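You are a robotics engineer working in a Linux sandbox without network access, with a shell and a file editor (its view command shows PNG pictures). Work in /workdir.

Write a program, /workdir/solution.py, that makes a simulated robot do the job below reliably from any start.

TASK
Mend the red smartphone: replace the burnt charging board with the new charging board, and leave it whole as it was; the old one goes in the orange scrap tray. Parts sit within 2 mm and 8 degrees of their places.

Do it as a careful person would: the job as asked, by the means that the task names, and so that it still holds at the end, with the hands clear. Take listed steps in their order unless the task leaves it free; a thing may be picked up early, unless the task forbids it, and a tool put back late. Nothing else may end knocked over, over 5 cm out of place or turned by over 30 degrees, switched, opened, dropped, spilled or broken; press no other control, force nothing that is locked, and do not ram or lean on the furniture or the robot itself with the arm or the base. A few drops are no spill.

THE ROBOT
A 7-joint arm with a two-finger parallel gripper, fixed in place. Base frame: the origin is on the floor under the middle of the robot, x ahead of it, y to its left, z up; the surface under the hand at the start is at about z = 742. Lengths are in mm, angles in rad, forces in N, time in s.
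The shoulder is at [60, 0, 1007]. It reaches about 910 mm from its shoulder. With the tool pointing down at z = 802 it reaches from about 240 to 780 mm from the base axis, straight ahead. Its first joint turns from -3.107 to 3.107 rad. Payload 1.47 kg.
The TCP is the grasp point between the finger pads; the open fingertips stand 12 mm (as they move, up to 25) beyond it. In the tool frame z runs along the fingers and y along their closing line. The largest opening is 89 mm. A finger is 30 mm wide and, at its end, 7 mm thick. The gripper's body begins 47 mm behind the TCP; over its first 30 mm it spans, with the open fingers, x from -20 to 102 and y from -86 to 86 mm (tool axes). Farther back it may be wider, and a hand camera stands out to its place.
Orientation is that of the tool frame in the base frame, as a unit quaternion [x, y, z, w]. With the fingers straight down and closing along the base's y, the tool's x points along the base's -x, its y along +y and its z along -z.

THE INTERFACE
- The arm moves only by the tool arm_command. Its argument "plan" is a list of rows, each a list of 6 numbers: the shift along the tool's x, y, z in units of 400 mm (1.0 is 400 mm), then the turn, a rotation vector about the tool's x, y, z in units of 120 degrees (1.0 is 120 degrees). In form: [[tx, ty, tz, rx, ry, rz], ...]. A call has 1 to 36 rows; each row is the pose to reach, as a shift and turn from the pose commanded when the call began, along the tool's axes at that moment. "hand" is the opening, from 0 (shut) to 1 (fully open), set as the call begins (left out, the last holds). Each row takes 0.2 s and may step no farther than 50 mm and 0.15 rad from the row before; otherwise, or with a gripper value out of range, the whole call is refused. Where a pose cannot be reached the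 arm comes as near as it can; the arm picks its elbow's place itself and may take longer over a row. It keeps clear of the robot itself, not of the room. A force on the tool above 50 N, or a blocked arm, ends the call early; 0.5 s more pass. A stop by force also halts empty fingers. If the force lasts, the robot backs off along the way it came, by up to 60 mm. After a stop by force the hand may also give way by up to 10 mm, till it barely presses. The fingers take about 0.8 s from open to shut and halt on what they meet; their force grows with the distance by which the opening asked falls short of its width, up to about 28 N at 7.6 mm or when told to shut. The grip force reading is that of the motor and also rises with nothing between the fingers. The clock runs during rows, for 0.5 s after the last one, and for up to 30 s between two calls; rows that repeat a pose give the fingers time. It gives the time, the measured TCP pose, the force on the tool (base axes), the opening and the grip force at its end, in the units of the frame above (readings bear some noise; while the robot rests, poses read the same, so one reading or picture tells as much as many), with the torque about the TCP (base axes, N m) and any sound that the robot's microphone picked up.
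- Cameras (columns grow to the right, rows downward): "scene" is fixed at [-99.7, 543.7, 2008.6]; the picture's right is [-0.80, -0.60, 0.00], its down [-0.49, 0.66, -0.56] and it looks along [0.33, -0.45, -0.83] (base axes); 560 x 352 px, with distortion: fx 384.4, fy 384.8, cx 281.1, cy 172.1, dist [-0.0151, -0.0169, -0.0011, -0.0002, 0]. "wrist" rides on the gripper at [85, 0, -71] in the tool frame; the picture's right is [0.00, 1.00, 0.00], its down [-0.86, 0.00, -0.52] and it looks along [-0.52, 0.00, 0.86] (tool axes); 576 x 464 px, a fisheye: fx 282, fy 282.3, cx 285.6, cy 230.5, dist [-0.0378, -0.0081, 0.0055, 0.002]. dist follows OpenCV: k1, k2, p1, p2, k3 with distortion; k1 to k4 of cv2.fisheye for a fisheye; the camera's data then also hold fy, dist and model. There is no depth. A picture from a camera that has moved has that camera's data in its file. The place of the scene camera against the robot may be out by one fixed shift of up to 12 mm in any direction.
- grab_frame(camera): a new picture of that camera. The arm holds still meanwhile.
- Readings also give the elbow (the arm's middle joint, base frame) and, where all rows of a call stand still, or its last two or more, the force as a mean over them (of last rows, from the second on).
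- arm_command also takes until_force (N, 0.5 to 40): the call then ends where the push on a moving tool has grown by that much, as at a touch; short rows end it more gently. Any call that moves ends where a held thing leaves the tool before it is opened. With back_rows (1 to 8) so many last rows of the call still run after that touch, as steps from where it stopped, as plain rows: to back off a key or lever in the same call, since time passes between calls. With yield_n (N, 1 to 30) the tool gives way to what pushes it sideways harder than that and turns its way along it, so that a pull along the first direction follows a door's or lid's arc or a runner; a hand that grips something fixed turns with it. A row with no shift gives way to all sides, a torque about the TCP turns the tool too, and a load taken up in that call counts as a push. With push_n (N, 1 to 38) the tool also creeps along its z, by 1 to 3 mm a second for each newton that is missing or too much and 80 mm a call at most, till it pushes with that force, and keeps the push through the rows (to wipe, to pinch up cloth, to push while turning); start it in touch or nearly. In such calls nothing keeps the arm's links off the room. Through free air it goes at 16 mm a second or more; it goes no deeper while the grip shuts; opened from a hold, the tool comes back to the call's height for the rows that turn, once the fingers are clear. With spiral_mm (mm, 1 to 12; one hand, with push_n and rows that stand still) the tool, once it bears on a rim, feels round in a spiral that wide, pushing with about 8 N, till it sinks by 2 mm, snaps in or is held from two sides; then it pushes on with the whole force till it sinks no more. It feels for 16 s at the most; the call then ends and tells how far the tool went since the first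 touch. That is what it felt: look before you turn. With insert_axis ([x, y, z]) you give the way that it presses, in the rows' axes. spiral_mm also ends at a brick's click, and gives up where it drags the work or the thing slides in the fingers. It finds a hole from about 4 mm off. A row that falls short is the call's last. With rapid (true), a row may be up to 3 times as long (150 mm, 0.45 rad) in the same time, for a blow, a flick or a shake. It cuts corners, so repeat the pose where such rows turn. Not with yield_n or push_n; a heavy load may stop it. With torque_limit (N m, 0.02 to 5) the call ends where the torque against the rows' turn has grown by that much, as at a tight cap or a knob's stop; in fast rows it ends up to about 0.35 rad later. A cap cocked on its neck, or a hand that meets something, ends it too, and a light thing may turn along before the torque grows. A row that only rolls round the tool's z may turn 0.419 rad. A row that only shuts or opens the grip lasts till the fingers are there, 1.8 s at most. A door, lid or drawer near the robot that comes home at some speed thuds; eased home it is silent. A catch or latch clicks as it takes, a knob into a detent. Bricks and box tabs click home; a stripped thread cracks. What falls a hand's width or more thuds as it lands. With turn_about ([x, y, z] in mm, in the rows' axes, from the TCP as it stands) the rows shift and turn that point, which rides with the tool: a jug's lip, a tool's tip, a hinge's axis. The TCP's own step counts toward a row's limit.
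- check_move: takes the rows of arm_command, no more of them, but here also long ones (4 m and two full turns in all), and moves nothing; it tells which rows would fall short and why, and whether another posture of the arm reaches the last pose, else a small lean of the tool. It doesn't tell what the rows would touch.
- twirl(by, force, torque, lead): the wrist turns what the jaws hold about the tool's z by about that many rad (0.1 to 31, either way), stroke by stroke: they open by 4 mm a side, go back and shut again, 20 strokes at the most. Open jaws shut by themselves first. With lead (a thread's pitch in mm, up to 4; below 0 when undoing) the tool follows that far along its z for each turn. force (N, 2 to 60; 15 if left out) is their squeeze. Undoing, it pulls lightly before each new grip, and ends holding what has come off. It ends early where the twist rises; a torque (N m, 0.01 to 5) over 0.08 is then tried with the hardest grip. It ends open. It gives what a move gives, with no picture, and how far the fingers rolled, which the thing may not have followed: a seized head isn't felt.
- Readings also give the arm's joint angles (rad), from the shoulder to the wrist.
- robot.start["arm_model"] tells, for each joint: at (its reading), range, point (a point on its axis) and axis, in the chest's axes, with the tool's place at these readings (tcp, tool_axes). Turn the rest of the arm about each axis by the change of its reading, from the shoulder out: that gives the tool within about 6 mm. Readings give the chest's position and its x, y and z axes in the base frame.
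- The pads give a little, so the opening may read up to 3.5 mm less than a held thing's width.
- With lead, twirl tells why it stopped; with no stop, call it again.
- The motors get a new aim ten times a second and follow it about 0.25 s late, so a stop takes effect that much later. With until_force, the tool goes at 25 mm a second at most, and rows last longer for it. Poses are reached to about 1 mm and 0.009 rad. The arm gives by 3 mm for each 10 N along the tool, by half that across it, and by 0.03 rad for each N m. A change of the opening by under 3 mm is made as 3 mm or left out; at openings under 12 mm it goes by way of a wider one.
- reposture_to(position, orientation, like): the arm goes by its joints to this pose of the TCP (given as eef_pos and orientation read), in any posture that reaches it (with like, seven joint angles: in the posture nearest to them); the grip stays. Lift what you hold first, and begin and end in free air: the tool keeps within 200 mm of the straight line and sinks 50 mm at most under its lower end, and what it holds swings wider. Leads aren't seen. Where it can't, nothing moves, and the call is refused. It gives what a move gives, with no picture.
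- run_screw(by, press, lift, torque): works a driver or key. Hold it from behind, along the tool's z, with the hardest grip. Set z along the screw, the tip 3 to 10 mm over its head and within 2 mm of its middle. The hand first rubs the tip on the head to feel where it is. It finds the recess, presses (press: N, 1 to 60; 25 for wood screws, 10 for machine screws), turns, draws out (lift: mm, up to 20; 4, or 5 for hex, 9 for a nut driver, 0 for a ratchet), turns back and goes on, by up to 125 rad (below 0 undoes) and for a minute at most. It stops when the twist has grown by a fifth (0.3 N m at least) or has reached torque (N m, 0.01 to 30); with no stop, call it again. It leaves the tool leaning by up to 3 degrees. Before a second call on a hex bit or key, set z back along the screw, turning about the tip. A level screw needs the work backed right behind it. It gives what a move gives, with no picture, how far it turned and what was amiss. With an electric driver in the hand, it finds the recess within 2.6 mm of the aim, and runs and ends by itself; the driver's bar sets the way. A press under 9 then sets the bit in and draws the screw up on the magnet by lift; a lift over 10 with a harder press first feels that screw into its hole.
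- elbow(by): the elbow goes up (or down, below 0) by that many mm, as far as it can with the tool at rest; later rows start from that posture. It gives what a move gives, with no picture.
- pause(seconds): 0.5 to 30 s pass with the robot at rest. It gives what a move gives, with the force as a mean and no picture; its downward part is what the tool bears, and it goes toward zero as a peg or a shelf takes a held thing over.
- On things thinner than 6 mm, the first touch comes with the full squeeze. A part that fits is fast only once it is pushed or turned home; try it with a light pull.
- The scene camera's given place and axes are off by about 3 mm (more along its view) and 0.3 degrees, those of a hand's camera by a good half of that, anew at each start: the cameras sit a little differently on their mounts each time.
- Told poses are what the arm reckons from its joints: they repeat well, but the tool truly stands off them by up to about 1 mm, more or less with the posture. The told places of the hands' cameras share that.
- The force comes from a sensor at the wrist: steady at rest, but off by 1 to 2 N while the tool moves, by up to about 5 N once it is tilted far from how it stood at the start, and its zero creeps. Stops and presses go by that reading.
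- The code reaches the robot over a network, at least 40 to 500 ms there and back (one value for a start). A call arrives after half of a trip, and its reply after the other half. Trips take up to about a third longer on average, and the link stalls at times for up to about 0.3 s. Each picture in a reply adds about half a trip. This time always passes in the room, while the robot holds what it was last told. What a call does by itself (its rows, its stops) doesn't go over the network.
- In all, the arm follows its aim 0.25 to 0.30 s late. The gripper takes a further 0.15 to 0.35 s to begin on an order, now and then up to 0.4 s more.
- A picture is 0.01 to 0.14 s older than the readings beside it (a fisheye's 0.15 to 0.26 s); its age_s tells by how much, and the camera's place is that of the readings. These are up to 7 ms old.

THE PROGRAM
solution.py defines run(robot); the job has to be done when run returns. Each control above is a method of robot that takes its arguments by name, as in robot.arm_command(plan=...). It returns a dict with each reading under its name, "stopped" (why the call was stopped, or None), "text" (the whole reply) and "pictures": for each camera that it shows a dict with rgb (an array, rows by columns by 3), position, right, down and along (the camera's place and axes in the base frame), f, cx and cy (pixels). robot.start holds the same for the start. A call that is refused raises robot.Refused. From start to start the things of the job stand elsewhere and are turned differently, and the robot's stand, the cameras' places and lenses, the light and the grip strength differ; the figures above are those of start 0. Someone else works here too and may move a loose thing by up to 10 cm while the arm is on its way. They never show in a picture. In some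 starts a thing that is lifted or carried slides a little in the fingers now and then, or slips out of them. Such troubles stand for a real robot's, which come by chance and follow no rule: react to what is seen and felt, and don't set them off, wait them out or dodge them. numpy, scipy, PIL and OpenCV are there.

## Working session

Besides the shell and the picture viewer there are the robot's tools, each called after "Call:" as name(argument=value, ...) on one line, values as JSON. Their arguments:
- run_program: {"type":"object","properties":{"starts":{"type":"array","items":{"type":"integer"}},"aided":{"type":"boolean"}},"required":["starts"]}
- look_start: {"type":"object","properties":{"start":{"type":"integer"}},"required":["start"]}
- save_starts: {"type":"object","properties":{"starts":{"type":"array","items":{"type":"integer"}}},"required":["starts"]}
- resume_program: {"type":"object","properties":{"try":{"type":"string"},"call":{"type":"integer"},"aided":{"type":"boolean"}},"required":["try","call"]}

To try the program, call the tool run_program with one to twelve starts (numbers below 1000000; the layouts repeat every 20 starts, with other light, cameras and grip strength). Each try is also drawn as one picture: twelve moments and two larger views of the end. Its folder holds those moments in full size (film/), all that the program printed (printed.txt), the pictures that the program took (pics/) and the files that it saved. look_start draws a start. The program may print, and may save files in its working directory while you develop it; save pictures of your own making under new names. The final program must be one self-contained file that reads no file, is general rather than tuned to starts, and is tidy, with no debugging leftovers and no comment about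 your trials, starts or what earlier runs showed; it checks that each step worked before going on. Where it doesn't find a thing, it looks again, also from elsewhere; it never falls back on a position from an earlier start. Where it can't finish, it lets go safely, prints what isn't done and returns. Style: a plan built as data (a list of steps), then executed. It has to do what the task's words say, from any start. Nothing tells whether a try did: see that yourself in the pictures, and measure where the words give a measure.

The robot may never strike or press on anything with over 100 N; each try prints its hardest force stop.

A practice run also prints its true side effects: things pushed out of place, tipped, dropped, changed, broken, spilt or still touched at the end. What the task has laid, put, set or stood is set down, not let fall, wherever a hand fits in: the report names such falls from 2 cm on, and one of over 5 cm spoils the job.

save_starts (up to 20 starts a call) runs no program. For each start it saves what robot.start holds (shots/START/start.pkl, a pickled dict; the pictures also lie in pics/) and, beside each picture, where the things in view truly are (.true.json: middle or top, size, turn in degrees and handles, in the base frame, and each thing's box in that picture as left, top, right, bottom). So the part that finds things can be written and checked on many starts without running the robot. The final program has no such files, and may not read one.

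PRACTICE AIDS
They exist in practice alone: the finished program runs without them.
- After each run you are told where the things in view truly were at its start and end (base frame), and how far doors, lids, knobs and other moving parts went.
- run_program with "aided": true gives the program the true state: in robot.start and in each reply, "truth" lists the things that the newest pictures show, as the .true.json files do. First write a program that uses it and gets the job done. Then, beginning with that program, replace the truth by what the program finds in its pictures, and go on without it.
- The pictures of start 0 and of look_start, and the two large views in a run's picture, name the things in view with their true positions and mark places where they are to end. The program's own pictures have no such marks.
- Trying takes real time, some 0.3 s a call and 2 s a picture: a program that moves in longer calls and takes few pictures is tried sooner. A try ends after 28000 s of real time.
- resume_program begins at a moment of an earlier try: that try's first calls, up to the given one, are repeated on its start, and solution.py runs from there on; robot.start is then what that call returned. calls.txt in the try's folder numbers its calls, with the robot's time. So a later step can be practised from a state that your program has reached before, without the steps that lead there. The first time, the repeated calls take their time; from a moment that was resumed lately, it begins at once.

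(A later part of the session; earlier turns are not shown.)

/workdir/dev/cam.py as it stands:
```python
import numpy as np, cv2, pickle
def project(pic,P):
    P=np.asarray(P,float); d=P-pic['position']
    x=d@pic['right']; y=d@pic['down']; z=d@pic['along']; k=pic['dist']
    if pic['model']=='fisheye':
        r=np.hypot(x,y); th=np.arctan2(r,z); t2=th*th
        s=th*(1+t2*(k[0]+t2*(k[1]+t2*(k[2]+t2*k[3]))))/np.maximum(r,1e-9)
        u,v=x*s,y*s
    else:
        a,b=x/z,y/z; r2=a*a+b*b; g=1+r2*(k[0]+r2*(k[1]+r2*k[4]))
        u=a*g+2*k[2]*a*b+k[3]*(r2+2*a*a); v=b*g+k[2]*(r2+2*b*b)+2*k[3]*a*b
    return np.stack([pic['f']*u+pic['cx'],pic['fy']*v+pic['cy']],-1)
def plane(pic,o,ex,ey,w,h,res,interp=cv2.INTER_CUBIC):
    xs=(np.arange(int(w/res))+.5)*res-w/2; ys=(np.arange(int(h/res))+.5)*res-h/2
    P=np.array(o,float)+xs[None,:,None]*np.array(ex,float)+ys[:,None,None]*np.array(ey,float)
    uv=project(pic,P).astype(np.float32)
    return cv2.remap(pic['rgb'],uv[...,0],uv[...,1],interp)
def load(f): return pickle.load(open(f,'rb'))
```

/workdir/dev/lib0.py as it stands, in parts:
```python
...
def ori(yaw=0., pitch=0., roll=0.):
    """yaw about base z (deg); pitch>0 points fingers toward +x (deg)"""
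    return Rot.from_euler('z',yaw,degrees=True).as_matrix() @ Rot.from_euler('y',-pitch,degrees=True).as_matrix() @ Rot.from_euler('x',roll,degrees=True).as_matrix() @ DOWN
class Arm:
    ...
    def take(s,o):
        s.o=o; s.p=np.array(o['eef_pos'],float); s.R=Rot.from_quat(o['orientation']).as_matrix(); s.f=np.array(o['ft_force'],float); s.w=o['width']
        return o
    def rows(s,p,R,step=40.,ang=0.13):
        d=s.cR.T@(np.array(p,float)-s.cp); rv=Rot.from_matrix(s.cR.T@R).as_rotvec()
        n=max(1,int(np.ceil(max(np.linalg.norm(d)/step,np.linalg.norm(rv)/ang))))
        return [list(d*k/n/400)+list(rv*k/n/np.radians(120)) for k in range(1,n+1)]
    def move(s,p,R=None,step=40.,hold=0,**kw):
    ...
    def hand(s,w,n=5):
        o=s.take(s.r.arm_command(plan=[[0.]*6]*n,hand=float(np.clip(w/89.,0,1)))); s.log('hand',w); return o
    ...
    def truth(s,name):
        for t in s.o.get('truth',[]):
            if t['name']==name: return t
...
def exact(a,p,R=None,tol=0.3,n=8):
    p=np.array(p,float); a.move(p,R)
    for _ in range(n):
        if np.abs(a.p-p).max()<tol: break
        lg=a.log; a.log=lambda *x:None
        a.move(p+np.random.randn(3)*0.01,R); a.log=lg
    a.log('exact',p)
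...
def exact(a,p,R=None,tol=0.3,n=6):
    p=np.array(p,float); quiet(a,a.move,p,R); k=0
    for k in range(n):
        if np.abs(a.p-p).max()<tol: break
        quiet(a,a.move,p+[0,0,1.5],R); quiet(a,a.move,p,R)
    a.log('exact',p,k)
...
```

View /workdir/view/a.png

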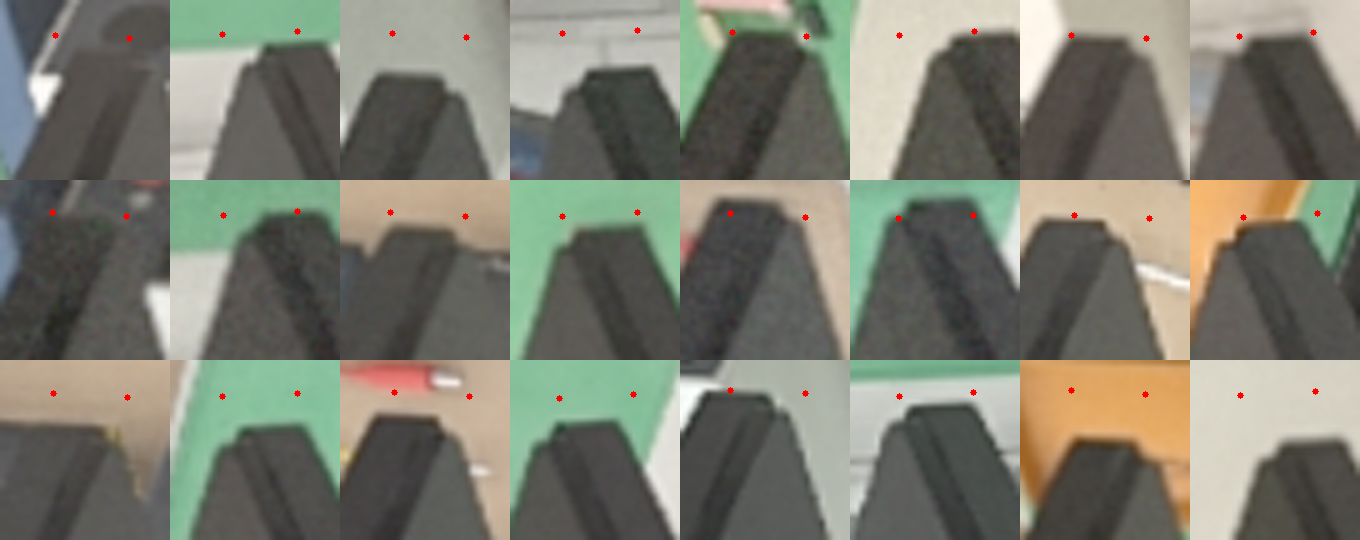

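```bash
cd /workdir; cat > dev/ba.py <<'EOF'
import sys,glob; sys.path.insert(0,'dev')
from cam import *
from scipy.spatial.transform import Rotation as Rot
from scipy.optimize import least_squares
np.set_printoptions(precision=2,suppress=True,linewidth=160)
def corr(p,m):
    R=np.column_stack([p['right'],p['down'],p['along']]); u,_,v=np.linalg.svd(R); R=u@v
    q=dict(p); q['position']=p['position']+R@m[:3]; R=R@Rot.from_rotvec(m[3:]*0.01).as_matrix()
    q['right'],q['down'],q['along']=R.T; return q
def blob(p,X,rad):
    im=plane(p,X,[1,0,0],[0,1,0],20,20,0.2,cv2.INTER_LINEAR).astype(float).min(2)
    im=cv2.GaussianBlur(im,(0,0),1)
    hi=im[30:70,30:70].max(); lo=np.percentile(im,40)
    if hi-lo<50: return None
    n,lab,st,c=cv2.connectedComponentsWithStats((im>(hi+lo)/2).astype(np.uint8))
    best=None
    for k in range(1,n):
        w,h,A=st[k,2]*.2,st[k,3]*.2,st[k,4]*.04
        if abs(w-2*rad)<1.5 and abs(h-2*rad)<1.5 and A>0.6*w*h and np.hypot(*(c[k]-49.5))<25: best=(c[k]-49.5)*.2,np.sqrt(A/np.pi)
    if best is None: return None
    return project(p,X+[*best[0],0]),best[1]
if __name__=='__main__':
    D=[load(f) for f in sorted(glob.glob('runs/0*_start1/*.pkl')) if not any(k in f for k in ('leaf','fing'))]
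    L=np.array([[470+sx*75,300+sy*33,749] for sx in(-1,1) for sy in(-1,1)]+[[401,300,763],[539,300,763]],float); m=np.zeros(6)
    print(np.array([d['R'].T@(d['pic']['position']-d['p']) for d in D]).std(0))
    for it in range(3):
        obs=[];rads=[[] for _ in L]
        for i,d in enumerate(D):
            p=corr(d['pic'],m)
            for k,X in enumerate(L):
                b=blob(p,X,4 if k<4 else 2.7)
                if b: obs.append((i,k,b[0])); rads[k].append(b[1])
        def res(x):
            P=[corr(d['pic'],x[:6]) for d in D]; LL=x[6:].reshape(-1,3)
            return np.concatenate([project(P[i],LL[k])-uv for i,k,uv in obs]+[x[:3]*.03,x[3:6]*.1])
        r=least_squares(res,np.r_[m,L.ravel()],loss='soft_l1',f_scale=0.3); m=r.x[:6]; L=r.x[6:].reshape(-1,3)
        print(len(obs),'rms',np.sqrt(np.mean(r.fun**2)),'med',np.median(abs(r.fun)),m)
    print(L-[470,300,0],[np.median(x).round(2) for x in rads]); np.save('dev/m1.npy',m)
    e=r.fun[:-6].reshape(-1,2)
    for i in range(0,len(D),4):
        s=[j for j,o in enumerate(obs) if o[0]==i]
        if s: print(i,D[i]['p'],len(s),e[s].mean(0),e[s].std(0))
EOF
python3 dev/ba.py
```

```text
[0.33 0.37 0.24]
237 rms 0.29312205420031284 med 0.18466584447848788 [ 0.85 -2.07  0.47 -0.3  -0.01  0.32]
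290 rms 0.36238489370876736 med 0.18945874011293995 [ 0.89 -2.11  0.63 -0.29 -0.03  0.3 ]
290 rms 0.3620568601635097 med 0.18710444730351128 [ 0.9  -2.1   0.63 -0.29 -0.04  0.3 ]
[[-74.04 -32.9  751.86]
 [-73.99  33.11 751.77]
 [ 73.66 -33.1  752.13]
 [ 73.65  33.08 752.28]
 [-69.57   0.11 765.29]
 [ 69.28  -0.01 765.45]] [np.float64(3.9), np.float64(3.92), np.float64(3.9), np.float64(3.91), np.float64(2.5), np.float64(2.44)]
0 [473.1 233.7 856.3] 5 [0.36 0.22] [0.05 0.25]
4 [516.7 299.9 879.5] 6 [ 0.02 -0.11] [0.05 0.12]
8 [469.7 299.2 787.9] 3 [-0.05 -0.28] [0.13 0.06]
12 [493.3 360.3 797.1] 4 [ 0.12 -0.21] [0.12 0.1 ]
16 [461.9 300.6 842.9] 3 [0.73 0.25] [0.03 0.04]
20 [483.  300.  808.1] 4 [-0.26  0.13] [0.09 0.12]
24 [516.8 300.5 797.9] 6 [0.06 0.01] [0.2  0.08]
28 [480.7 249.6 784.2] 5 [-0.39  0.16] [0.12 0.21]
32 [462.  300.5 841.9] 3 [0.14 0.13] [0.07 0.04]
36 [552.5 144.3 792.8] 2 [-3.16  0.49] [0.13 0.15]
40 [484.7 299.8 802.4] 4 [-0.06 -0.23] [0.13 0.08]
44 [511.  300.1 798.4] 4 [ 0.29 -0.78] [0.04 0.2 ]
48 [419.8 292.9 794.6] 4 [ 0.09 -0.3 ] [0.24 0.12]
52 [420.1 294.5 796. ] 4 [-0.14  0.18] [0.12 0.13]
56 [420.  295.8 793.9] 4 [-0.23 -0.04] [0.15 0.43]
60 [494.5 122.3 773.6] 1 [0.05 0.16] [0. 0.]
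64 [444.3 300.1 796.9] 4 [-0.09  0.1 ] [0.11 0.07]
68 [494.9 121.3 772.1] 2 [-0.12  0.29] [0.05 0.05]
72 [420.3 296.  801. ] 4 [0.59 0.76] [0.57 0.14]
```

```bash
cd /workdir
python3 - <<'EOF'
import sys; sys.path.insert(0,'dev')
from ba import *
m=np.load('dev/m1.npy')
def rect(f,c,w,h,res=0.1,g=.65):
    p=corr(load(f)['pic'],m)
    im=plane(p,c,[0,-1,0],[-1,0,0],w,h,res)[:,:,::-1].copy()
    im=(255*(im/255.)**g).astype(np.uint8)
    return im
a=rect('runs/014_start1/t0.pkl',[440,300,766.7],70,80)
b=rect('runs/005_start1/s0.pkl',[440,300,772],70,80)
ims=[]
for im in (a,b):
    for y in range(-30,31,5): cv2.line(im,(350-y*10,0),(350-y*10,16 if y%10==0 else 8),(0,255,255),1)
    for x in range(-70,11,5): cv2.line(im,(0,100-x*10),(16 if x%10==0 else 8,100-x*10),(0,255,255),1)
cv2.imwrite('view/a.png',np.hstack([a,b]))
EOF
```

```text
(no output)
```

View /workdir/view/a.png

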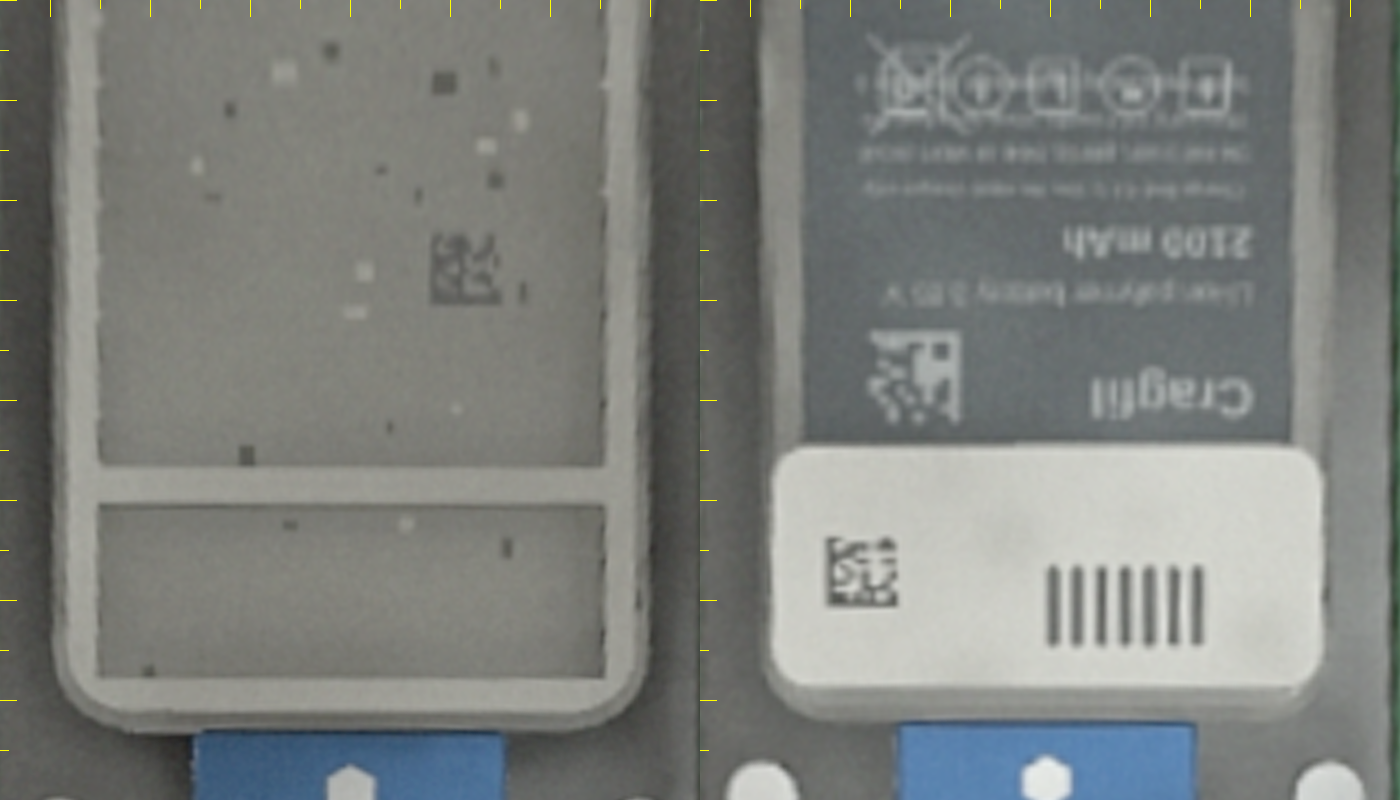

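```bash
cd /workdir; cat > dev/e12.py <<'EOF'
def run(robot):
    a=Arm(robot); a.log=lambda *x:None
    def pic(n):
        a.take(robot.grab_frame(camera='wrist')); pickle.dump(dict(pic=a.o['pictures']['wrist'],p=a.p,R=a.R,w=a.w,truth=a.o['truth']),open(n+'.pkl','wb'))
    a.move([470,350,990],ori(0,-15),hold=2); pic('ov0')
    J=np.array(a.truth('battery cover')['centre'],float); J[2]=0
    a.move(J+[-40,0,930],ori(0,-20),hold=2); pic('ov1')
    for k,(d,yaw,pt) in enumerate([([30,0,850],0,-10),([-30,0,830],0,0),([-50,0,800],0,0),([0,-50,840],0,0),([-30,0,840],-45,0),([-50,-7,810],-90,-7),([0,-20,850],-90,0),([-20,0,850],-135,0),([-30,0,850],-180,0)]):
        a.move(J+d,ori(yaw,pt),hold=2); pic(f'j{k}')
    a.move(J+[-30,0,850],ori(-90,0))
    a.move(J+[-100,120,800],ori(0,0))
    for w in (89,60,50,15):
        a.hand(w,7); pic(f'f{w}')
    a.move(J+[0,0,830],hand=70/89)
    exact(a,J+[0,0,787.5]); a.hand(0,7); pic('g0'); print(J,a.p-J,a.o['ft_force'],a.w)
    a.hand(70); a.move(J+[0,0,900])
    ok=[]
    for r in (700,720,740,760,780):
        p=np.array([60+r*.707,r*.707,770]); rows=[[float(v) for v in a.rows(p,ori(0,0))[-1]]]
        o=robot.check_move(plan=rows); ok.append((r,o['text'][:300]))
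    print(ok, o.keys())
EOF
cat dev/lib0.py dev/e12.py > solution.py
```

```text
(no output)
```

Call:
run_program(starts=[0,1,2,3,7,12,16,19], aided=true)

```text
start 0: the program crashed; ended at 3 s after 2 calls; force stops 0; side effects: none; picture: runs/018_start0/film.png
truly, at the start (base frame, mm): new charging board middle [354.0, 255.0, 744.0], turned -58.0 degrees; battery cover middle [470.0, 400.0, 769.0], turned -90.0 degrees; orange scrap tray top [337.0, 382.0, 746.0], turned 83.0 degrees; black plug middle [396.0, 144.0, 748.0], turned 0.0 degrees; white plug middle [444.0, 142.0, 746.0], turned 0.0 degrees; yellow plug middle [348.0, 144.0, 748.0], turned 0.0 degrees; red plug middle [300.0, 144.0, 748.0], turned 0.0 degrees; scrap tray middle [337.0, 382.0, 752.0], turned 83.0 degrees
truly, at the end (base frame, mm): new charging board middle [354.0, 255.0, 744.0], turned -58.0 degrees; battery cover middle [470.0, 400.0, 769.0], turned -90.0 degrees; orange scrap tray top [337.0, 382.0, 746.0], turned 83.0 degrees; scrap tray middle [337.0, 382.0, 752.0], turned 83.0 degrees; white plug middle [444.0, 142.0, 746.0], turned 0.0 degrees; black plug middle [396.0, 144.0, 748.0], turned 0.0 degrees; leaflet middle [756.0, 433.0, 873.0], turned -87.0 degrees; yellow plug middle [348.0, 144.0, 748.0], turned 0.0 degrees; red plug middle [300.0, 144.0, 748.0], turned 0.0 degrees
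Traceback (most recent call last):
  File "solution.py", line 97, in run
    a.move([470,350,990],ori(0,-15),hold=2); pic('ov0')
                                             ~~~^^^^^^^
  File "solution.py", line 96, in pic
    a.take(robot.grab_frame(camera='wrist')); pickle.dump(dict(pic=a.o['pictures']['wrist'],p=a.p,R=a.R,w=a.w,truth=a.o['truth']),open(n+'.pkl','wb'))
    ~~~~~~^^^^^^^^^^^^^^^^^^^^^^^^^^^^^^^^^^
  File "solution.py", line 12, in take
    s.o=o; s.p=np.array(o['eef_pos'],float); s.R=Rot.from_quat(o['orientation']).as_matrix(); s.f=np.array(o['ft_force'],float); s.w=o['width']
                        ~^^^^^^^^^^^
KeyError: 'eef_pos'

start 1: the program crashed; ended at 2 s after 2 calls; force stops 0; side effects: none; picture: runs/018_start1/film.png
truly, at the start (base frame, mm): new charging board middle [495.0, 122.0, 744.0], turned -96.0 degrees; battery cover middle [470.0, 300.0, 769.0], turned -90.0 degrees; orange scrap tray top [400.0, 168.0, 746.0], turned -14.0 degrees; scrap tray middle [400.0, 168.0, 752.0], turned -14.0 degrees; white plug middle [444.0, 42.0, 746.0], turned 0.0 degrees; black plug middle [396.0, 44.0, 748.0], turned 0.0 degrees; yellow plug middle [348.0, 44.0, 748.0], turned 0.0 degrees; red plug middle [300.0, 44.0, 748.0], turned 0.0 degrees; leaflet middle [745.0, 404.0, 873.0], turned -92.0 degrees
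truly, at the end (base frame, mm): new charging board middle [495.0, 122.0, 744.0], turned -96.0 degrees; battery cover middle [470.0, 300.0, 769.0], turned -90.0 degrees; orange scrap tray top [400.0, 168.0, 746.0], turned -14.0 degrees; scrap tray middle [400.0, 168.0, 752.0], turned -14.0 degrees; leaflet middle [745.0, 404.0, 873.0], turned -92.0 degrees; white plug middle [444.0, 42.0, 746.0], turned 0.0 degrees; black plug middle [396.0, 44.0, 748.0], turned 0.0 degrees; yellow plug middle [348.0, 44.0, 748.0], turned 0.0 degrees; red plug middle [300.0, 44.0, 748.0], turned 0.0 degrees
Traceback (most recent call last):
  File "solution.py", line 97, in run
    a.move([470,350,990],ori(0,-15),hold=2); pic('ov0')
                                             ~~~^^^^^^^
  File "solution.py", line 96, in pic
    a.take(robot.grab_frame(camera='wrist')); pickle.dump(dict(pic=a.o['pictures']['wrist'],p=a.p,R=a.R,w=a.w,truth=a.o['truth']),open(n+'.pkl','wb'))
    ~~~~~~^^^^^^^^^^^^^^^^^^^^^^^^^^^^^^^^^^
  File "solution.py", line 12, in take
    s.o=o; s.p=np.array(o['eef_pos'],float); s.R=Rot.from_quat(o['orientation']).as_matrix(); s.f=np.array(o['ft_force'],float); s.w=o['width']
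                        ~^^^^^^^^^^^
KeyError: 'eef_pos'

start 2: the program crashed; ended at 3 s after 2 calls; force stops 0; side effects: none; picture: runs/018_start2/film.png
truly, at the start (base frame, mm): new charging board middle [502.0, 229.0, 744.0], turned -83.0 degrees; battery cover middle [470.0, 350.0, 769.0], turned -90.0 degrees; orange scrap tray top [390.0, 207.0, 746.0], turned 75.0 degrees; scrap tray middle [390.0, 207.0, 752.0], turned 75.0 degrees; red plug middle [300.0, 94.0, 748.0], turned 0.0 degrees
truly, at the end (base frame, mm): new charging board middle [502.0, 229.0, 744.0], turned -83.0 degrees; battery cover middle [470.0, 350.0, 769.0], turned -90.0 degrees; orange scrap tray top [390.0, 207.0, 746.0], turned 75.0 degrees; scrap tray middle [390.0, 207.0, 752.0], turned 75.0 degrees; leaflet middle [788.0, 370.0, 873.0], turned -94.0 degrees; white plug middle [444.0, 92.0, 746.0], turned 0.0 degrees; black plug middle [396.0, 94.0, 748.0], turned 0.0 degrees; yellow plug middle [348.0, 94.0, 748.0], turned 0.0 degrees; red plug middle [300.0, 94.0, 748.0], turned 0.0 degrees
Traceback (most recent call last):
  File "solution.py", line 97, in run
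    a.move([470,350,990],ori(0,-15),hold=2); pic('ov0')
                                             ~~~^^^^^^^
  File "solution.py", line 96, in pic
    a.take(robot.grab_frame(camera='wrist')); pickle.dump(dict(pic=a.o['pictures']['wrist'],p=a.p,R=a.R,w=a.w,truth=a.o['truth']),open(n+'.pkl','wb'))
    ~~~~~~^^^^^^^^^^^^^^^^^^^^^^^^^^^^^^^^^^
  File "solution.py", line 12, in take
    s.o=o; s.p=np.array(o['eef_pos'],float); s.R=Rot.from_quat(o['orientation']).as_matrix(); s.f=np.array(o['ft_force'],float); s.w=o['width']
                        ~^^^^^^^^^^^
KeyError: 'eef_pos'

start 3: the program crashed; ended at 2 s after 2 calls; force stops 0; side effects: none; picture: runs/018_start3/film.png
truly, at the start (base frame, mm): new charging board middle [594.0, 182.0, 744.0], turned -122.0 degrees; battery cover middle [520.0, 300.0, 769.0], turned -90.0 degrees; orange scrap tray top [415.0, 182.0, 746.0], turned -90.0 degrees; scrap tray middle [415.0, 182.0, 752.0], turned -90.0 degrees; black plug middle [446.0, 44.0, 748.0], turned 0.0 degrees; yellow plug middle [398.0, 44.0, 748.0], turned 0.0 degrees; white plug middle [494.0, 42.0, 746.0], turned 0.0 degrees; red plug middle [350.0, 44.0, 748.0], turned 0.0 degrees
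truly, at the end (base frame, mm): battery cover middle [520.0, 300.0, 769.0], turned -90.0 degrees; orange scrap tray top [415.0, 182.0, 746.0], turned -90.0 degrees; scrap tray middle [415.0, 182.0, 752.0], turned -90.0 degrees; leaflet middle [828.0, 334.0, 873.0], turned -82.0 degrees; black plug middle [446.0, 44.0, 748.0], turned 0.0 degrees; white plug middle [494.0, 42.0, 746.0], turned 0.0 degrees; yellow plug middle [398.0, 44.0, 748.0], turned 0.0 degrees; red plug middle [350.0, 44.0, 748.0], turned 0.0 degrees
Traceback (most recent call last):
  File "solution.py", line 97, in run
    a.move([470,350,990],ori(0,-15),hold=2); pic('ov0')
                                             ~~~^^^^^^^
  File "solution.py", line 96, in pic
    a.take(robot.grab_frame(camera='wrist')); pickle.dump(dict(pic=a.o['pictures']['wrist'],p=a.p,R=a.R,w=a.w,truth=a.o['truth']),open(n+'.pkl','wb'))
    ~~~~~~^^^^^^^^^^^^^^^^^^^^^^^^^^^^^^^^^^
  File "solution.py", line 12, in take
    s.o=o; s.p=np.array(o['eef_pos'],float); s.R=Rot.from_quat(o['orientation']).as_matrix(); s.f=np.array(o['ft_force'],float); s.w=o['width']
                        ~^^^^^^^^^^^
KeyError: 'eef_pos'

start 7: the program crashed; ended at 3 s after 2 calls; force stops 0; side effects: none; picture: runs/018_start7/film.png
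truly, at the start (base frame, mm): new charging board middle [663.0, 246.0, 744.0], turned -105.0 degrees; battery cover middle [620.0, 400.0, 769.0], turned -90.0 degrees; orange scrap tray top [554.0, 269.0, 746.0], turned -99.0 degrees; red plug middle [450.0, 144.0, 748.0], turned 0.0 degrees; yellow plug middle [498.0, 144.0, 748.0], turned 0.0 degrees; black plug middle [546.0, 144.0, 748.0], turned 0.0 degrees; white plug middle [594.0, 142.0, 746.0], turned 0.0 degrees; scrap tray middle [554.0, 269.0, 752.0], turned -99.0 degrees
truly, at the end (base frame, mm): new charging board middle [663.0, 246.0, 744.0], turned -105.0 degrees; battery cover middle [620.0, 400.0, 769.0], turned -90.0 degrees; orange scrap tray top [554.0, 269.0, 746.0], turned -99.0 degrees; scrap tray middle [554.0, 269.0, 752.0], turned -99.0 degrees; red plug middle [450.0, 144.0, 748.0], turned 0.0 degrees; yellow plug middle [498.0, 144.0, 748.0], turned 0.0 degrees; black plug middle [546.0, 144.0, 748.0], turned 0.0 degrees; white plug middle [594.0, 142.0, 746.0], turned 0.0 degrees
Traceback (most recent call last):
  File "solution.py", line 97, in run
    a.move([470,350,990],ori(0,-15),hold=2); pic('ov0')
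                                             ~~~^^^^^^^
  File "solution.py", line 96, in pic
    a.take(robot.grab_frame(camera='wrist')); pickle.dump(dict(pic=a.o['pictures']['wrist'],p=a.p,R=a.R,w=a.w,truth=a.o['truth']),open(n+'.pkl','wb'))
    ~~~~~~^^^^^^^^^^^^^^^^^^^^^^^^^^^^^^^^^^
  File "solution.py", line 12, in take
    s.o=o; s.p=np.array(o['eef_pos'],float); s.R=Rot.from_quat(o['orientation']).as_matrix(); s.f=np.array(o['ft_force'],float); s.w=o['width']
                        ~^^^^^^^^^^^
KeyError: 'eef_pos'

start 12: the program crashed; ended at 3 s after 2 calls; force stops 0; side effects: none; picture: runs/018_start12/film.png
truly, at the start (base frame, mm): new charging board middle [551.0, 340.0, 744.0], turned -114.0 degrees; battery cover middle [570.0, 450.0, 769.0], turned -90.0 degrees; orange scrap tray top [465.0, 332.0, 746.0], turned -90.0 degrees; scrap tray middle [465.0, 332.0, 752.0], turned -90.0 degrees; yellow plug middle [448.0, 194.0, 748.0], turned 0.0 degrees; black plug middle [496.0, 194.0, 748.0], turned 0.0 degrees; red plug middle [400.0, 194.0, 748.0], turned 0.0 degrees; white plug middle [544.0, 192.0, 746.0], turned 0.0 degrees
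truly, at the end (base frame, mm): new charging board middle [551.0, 340.0, 744.0], turned -114.0 degrees; battery cover middle [570.0, 450.0, 769.0], turned -90.0 degrees; orange scrap tray top [465.0, 332.0, 746.0], turned -90.0 degrees; scrap tray middle [465.0, 332.0, 752.0], turned -90.0 degrees; yellow plug middle [448.0, 194.0, 748.0], turned 0.0 degrees; black plug middle [496.0, 194.0, 748.0], turned 0.0 degrees; red plug middle [400.0, 194.0, 748.0], turned 0.0 degrees; white plug middle [544.0, 192.0, 746.0], turned 0.0 degrees; leaflet middle [872.0, 465.0, 873.0], turned -100.0 degrees
Traceback (most recent call last):
  File "solution.py", line 97, in run
    a.move([470,350,990],ori(0,-15),hold=2); pic('ov0')
                                             ~~~^^^^^^^
  File "solution.py", line 96, in pic
    a.take(robot.grab_frame(camera='wrist')); pickle.dump(dict(pic=a.o['pictures']['wrist'],p=a.p,R=a.R,w=a.w,truth=a.o['truth']),open(n+'.pkl','wb'))
    ~~~~~~^^^^^^^^^^^^^^^^^^^^^^^^^^^^^^^^^^
  File "solution.py", line 12, in take
    s.o=o; s.p=np.array(o['eef_pos'],float); s.R=Rot.from_quat(o['orientation']).as_matrix(); s.f=np.array(o['ft_force'],float); s.w=o['width']
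                        ~^^^^^^^^^^^
KeyError: 'eef_pos'

start 16: the program crashed; ended at 3 s after 2 calls; force stops 0; side effects: none; picture: runs/018_start16/film.png
truly, at the start (base frame, mm): new charging board middle [518.0, 271.0, 744.0], turned -55.0 degrees; battery cover middle [570.0, 400.0, 769.0], turned -90.0 degrees; orange scrap tray top [434.0, 433.0, 746.0], turned 87.0 degrees; scrap tray middle [434.0, 433.0, 752.0], turned 87.0 degrees; red plug middle [400.0, 144.0, 748.0], turned 0.0 degrees
truly, at the end (base frame, mm): new charging board middle [518.0, 271.0, 744.0], turned -55.0 degrees; battery cover middle [570.0, 400.0, 769.0], turned -90.0 degrees; orange scrap tray top [434.0, 433.0, 746.0], turned 87.0 degrees; scrap tray middle [434.0, 433.0, 752.0], turned 87.0 degrees; yellow plug middle [448.0, 144.0, 748.0], turned 0.0 degrees; black plug middle [496.0, 144.0, 748.0], turned 0.0 degrees; red plug middle [400.0, 144.0, 748.0], turned 0.0 degrees; white plug middle [544.0, 142.0, 746.0], turned 0.0 degrees; leaflet middle [883.0, 396.0, 873.0], turned -81.0 degrees
Traceback (most recent call last):
  File "solution.py", line 97, in run
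    a.move([470,350,990],ori(0,-15),hold=2); pic('ov0')
                                             ~~~^^^^^^^
  File "solution.py", line 96, in pic
    a.take(robot.grab_frame(camera='wrist')); pickle.dump(dict(pic=a.o['pictures']['wrist'],p=a.p,R=a.R,w=a.w,truth=a.o['truth']),open(n+'.pkl','wb'))
    ~~~~~~^^^^^^^^^^^^^^^^^^^^^^^^^^^^^^^^^^
  File "solution.py", line 12, in take
    s.o=o; s.p=np.array(o['eef_pos'],float); s.R=Rot.from_quat(o['orientation']).as_matrix(); s.f=np.array(o['ft_force'],float); s.w=o['width']
                        ~^^^^^^^^^^^
KeyError: 'eef_pos'

start 19: the program crashed; ended at 4 s after 2 calls; force stops 0; side effects: none; picture: runs/018_start19/film.png
truly, at the start (base frame, mm): new charging board middle [586.0, 201.0, 750.0], turned -122.0 degrees; battery cover middle [570.0, 350.0, 769.0], turned -90.0 degrees; orange scrap tray top [440.0, 401.0, 746.0], turned 64.0 degrees; red plug middle [400.0, 94.0, 748.0], turned 0.0 degrees; yellow plug middle [448.0, 94.0, 748.0], turned 0.0 degrees; black plug middle [496.0, 94.0, 748.0], turned 0.0 degrees; white plug middle [544.0, 92.0, 746.0], turned 0.0 degrees
truly, at the end (base frame, mm): new charging board middle [586.0, 201.0, 750.0], turned -122.0 degrees; battery cover middle [570.0, 350.0, 769.0], turned -90.0 degrees; orange scrap tray top [440.0, 401.0, 746.0], turned 64.0 degrees; scrap tray middle [440.0, 401.0, 752.0], turned 64.0 degrees; yellow plug middle [448.0, 94.0, 748.0], turned 0.0 degrees; black plug middle [496.0, 94.0, 748.0], turned 0.0 degrees; red plug middle [400.0, 94.0, 748.0], turned 0.0 degrees; white plug middle [544.0, 92.0, 746.0], turned 0.0 degrees; leaflet middle [848.0, 395.0, 873.0], turned -97.0 degrees
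Traceback (most recent call last):
  File "solution.py", line 97, in run
    a.move([470,350,990],ori(0,-15),hold=2); pic('ov0')
                                             ~~~^^^^^^^
  File "solution.py", line 96, in pic
    a.take(robot.grab_frame(camera='wrist')); pickle.dump(dict(pic=a.o['pictures']['wrist'],p=a.p,R=a.R,w=a.w,truth=a.o['truth']),open(n+'.pkl','wb'))
    ~~~~~~^^^^^^^^^^^^^^^^^^^^^^^^^^^^^^^^^^
  File "solution.py", line 12, in take
    s.o=o; s.p=np.array(o['eef_pos'],float); s.R=Rot.from_quat(o['orientation']).as_matrix(); s.f=np.array(o['ft_force'],float); s.w=o['width']
                        ~^^^^^^^^^^^
KeyError: 'eef_pos'
```

```bash
cd /workdir && ls && cat dev/lib0.py && cat dev/e12.py
```

```text
dev
pics
runs
shots
solution.py
start0
view
import numpy as np, cv2, pickle
from scipy.spatial.transform import Rotation as Rot
DOWN = np.array([[-1.,0,0],[0,1,0],[0,0,-1]])
CAM = np.array([85.,0,-71])
def ori(yaw=0., pitch=0., roll=0.):
    """yaw about base z (deg); pitch>0 points fingers toward +x (deg)"""
    return Rot.from_euler('z',yaw,degrees=True).as_matrix() @ Rot.from_euler('y',-pitch,degrees=True).as_matrix() @ Rot.from_euler('x',roll,degrees=True).as_matrix() @ DOWN
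class Arm:
    def __init__(s, robot):
        s.r=robot; s.take(robot.start); s.cp=s.p.copy(); s.cR=s.R.copy(); s.n=0
    def take(s,o):
        s.o=o; s.p=np.array(o['eef_pos'],float); s.R=Rot.from_quat(o['orientation']).as_matrix(); s.f=np.array(o['ft_force'],float); s.w=o['width']
        return o
    def rows(s,p,R,step=40.,ang=0.13):
        d=s.cR.T@(np.array(p,float)-s.cp); rv=Rot.from_matrix(s.cR.T@R).as_rotvec()
        n=max(1,int(np.ceil(max(np.linalg.norm(d)/step,np.linalg.norm(rv)/ang))))
        return [list(d*k/n/400)+list(rv*k/n/np.radians(120)) for k in range(1,n+1)]
    def move(s,p,R=None,step=40.,hold=0,**kw):
        R=s.cR if R is None else R
        rows=s.rows(p,R,step)
        rows+= [rows[-1]]*hold
        o=s.take(s.r.arm_command(plan=[[float(v) for v in r] for r in rows],**kw))
        if o['stopped']: s.cp=s.p.copy(); s.cR=R.copy()
        else: s.cp=np.array(p,float); s.cR=R.copy()
        s.log('move',p,kw)
        return o
    def log(s,*a):
        o=s.o
        print(a[0],np.round(a[1],1) if len(a)>1 else '',*a[2:],'-> t',o['t'],'p',o['eef_pos'],'rerr',np.round(np.degrees(Rot.from_matrix(s.R@s.cR.T).as_rotvec()),2),'F',o['ft_force'],'T',o['torque'],'w',o['width'],'g',o['grip_force'],'stop',o['stopped'], {k:v for k,v in o.items() if 'sound' in k or 'mean' in k})
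    def hand(s,w,n=5):
        o=s.take(s.r.arm_command(plan=[[0.]*6]*n,hand=float(np.clip(w/89.,0,1)))); s.log('hand',w); return o
    def pic(s,name=None,cam='wrist'):
        o=s.r.grab_frame(camera=cam); p=o['pictures'][cam]
        if name:
            pickle.dump(dict(pic=p,p=s.p,R=s.R,w=s.w,truth=o.get('truth')),open(name+'.pkl','wb'))
            cv2.imwrite(name+'.png',p['rgb'][:,:,::-1])
        return p
    def truth(s,name):
        for t in s.o.get('truth',[]):
            if t['name']==name: return t
def tip(w): return float(np.interp(w,[0,15,25,40,52,62,75,89],[24.0,25.1,25.2,24.1,22.5,20.6,17.2,12.2]))
def _log(s,*a):
    o=s.o
    extra=[l for l in o['text'].split('\n') if ':' not in l[:45] or 'sound' in l or 'heard' in l]
    print(a[0],np.round(a[1],1) if len(a)>1 else '',*a[2:],'t',o['t'],o['eef_pos'],'F',o.get('mean force',o['ft_force']),'w',o['width'],'g',o['grip_force'],(o['stopped'] or '')[:70],[e[:150] for e in extra if not e.startswith(('joints allow','stopped in'))] or '')
Arm.log=_log
def exact(a,p,R=None,tol=0.3,n=8):
    p=np.array(p,float); a.move(p,R)
    for _ in range(n):
        if np.abs(a.p-p).max()<tol: break
        lg=a.log; a.log=lambda *x:None
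        a.move(p+np.random.randn(3)*0.01,R); a.log=lg
    a.log('exact',p)
def survey(a,name,c,views=None):
    c=np.array(c,float)
    for j,(d,pt) in enumerate(views or [([-10,0,130],-15),([-60,0,110],0),([-10,60,120],-15),([-10,-60,120],-15),([40,0,130],-25)]):
        R=ori(0,pt); lg=a.log; a.log=lambda *x:None
        a.move(c+d-R@CAM,R,hold=2); a.pic(f'{name}{j}'); a.log=lg
    print('TRUTH',[ (t['name'],t.get('centre'),t['size'],t['yaw'],t.get('tilt'),t.get('foot_top_z')) for t in a.o['truth'] if not any(k in t['name'] for k in ('plug','tray','leaflet'))])
def quiet(a,f,*x,**k):
    lg=a.log; a.log=lambda *x:None
    r=f(*x,**k); a.log=lg; return r
def exact(a,p,R=None,tol=0.3,n=6):
    p=np.array(p,float); quiet(a,a.move,p,R); k=0
    for k in range(n):
        if np.abs(a.p-p).max()<tol: break
        quiet(a,a.move,p+[0,0,1.5],R); quiet(a,a.move,p,R)
    a.log('exact',p,k)
def pull(a,n=8,d=1.5):
    F=[]
    for k in range(n):
        z=a.p[2]; quiet(a,a.move,a.cp+[0,0,d],hold=1); F.append((a.o['ft_force'][2],a.o['eef_pos'][2],a.w,[l for l in a.o['text'].split('\n') if 'heard' in l] or ''))
    print('pull',F)
def touch(a,dz=25,f=2):
    a.move(a.cp-[0,0,dz],step=1.5,until_force=f); print('   tip z',round(a.p[2]-tip(a.w),1))
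def exact(a,p,R=None,tol=0.25,n=10):
    p=np.array(p,float); quiet(a,a.move,p,R); k=0
    for k in range(n):
        e=a.p-p
        if np.abs(e[:2]).max()<tol: break
        a.cp=a.cp+0.4*(a.p-a.cp)
        quiet(a,a.move,p+[0,0,1.2*((k+1)%2)],R)
    a.log('exact',p,k)
def tr(a,*keys):
    print('TRUTH',[ (t['name'],t.get('centre'),t['yaw'],t.get('tilt'),t.get('foot_top_z')) for t in a.o['truth'] if any(k in t['name'] for k in keys)])
def press(a,n=10,d=1.0,fmax=30):
    F=[]
    for k in range(n):
        quiet(a,a.move,a.cp-[0,0,d],hold=1); h=[l for l in a.o['text'].split('\n') if 'heard' in l]
        F.append((a.o['ft_force'][2],round(float(a.p[2]-tip(a.w)),1),*h))
        if a.f[2]>fmax: break
    print('press',F)
def run(robot):
    a=Arm(robot); a.log=lambda *x:None
    def pic(n):
        a.take(robot.grab_frame(camera='wrist')); pickle.dump(dict(pic=a.o['pictures']['wrist'],p=a.p,R=a.R,w=a.w,truth=a.o['truth']),open(n+'.pkl','wb'))
    a.move([470,350,990],ori(0,-15),hold=2); pic('ov0')
    J=np.array(a.truth('battery cover')['centre'],float); J[2]=0
    a.move(J+[-40,0,930],ori(0,-20),hold=2); pic('ov1')
    for k,(d,yaw,pt) in enumerate([([30,0,850],0,-10),([-30,0,830],0,0),([-50,0,800],0,0),([0,-50,840],0,0),([-30,0,840],-45,0),([-50,-7,810],-90,-7),([0,-20,850],-90,0),([-20,0,850],-135,0),([-30,0,850],-180,0)]):
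        a.move(J+d,ori(yaw,pt),hold=2); pic(f'j{k}')
    a.move(J+[-30,0,850],ori(-90,0))
    a.move(J+[-100,120,800],ori(0,0))
    for w in (89,60,50,15):
        a.hand(w,7); pic(f'f{w}')
    a.move(J+[0,0,830],hand=70/89)
    exact(a,J+[0,0,787.5]); a.hand(0,7); pic('g0'); print(J,a.p-J,a.o['ft_force'],a.w)
    a.hand(70); a.move(J+[0,0,900])
    ok=[]
    for r in (700,720,740,760,780):
        p=np.array([60+r*.707,r*.707,770]); rows=[[float(v) for v in a.rows(p,ori(0,0))[-1]]]
        o=robot.check_move(plan=rows); ok.append((r,o['text'][:300]))
    print(ok, o.keys())
```

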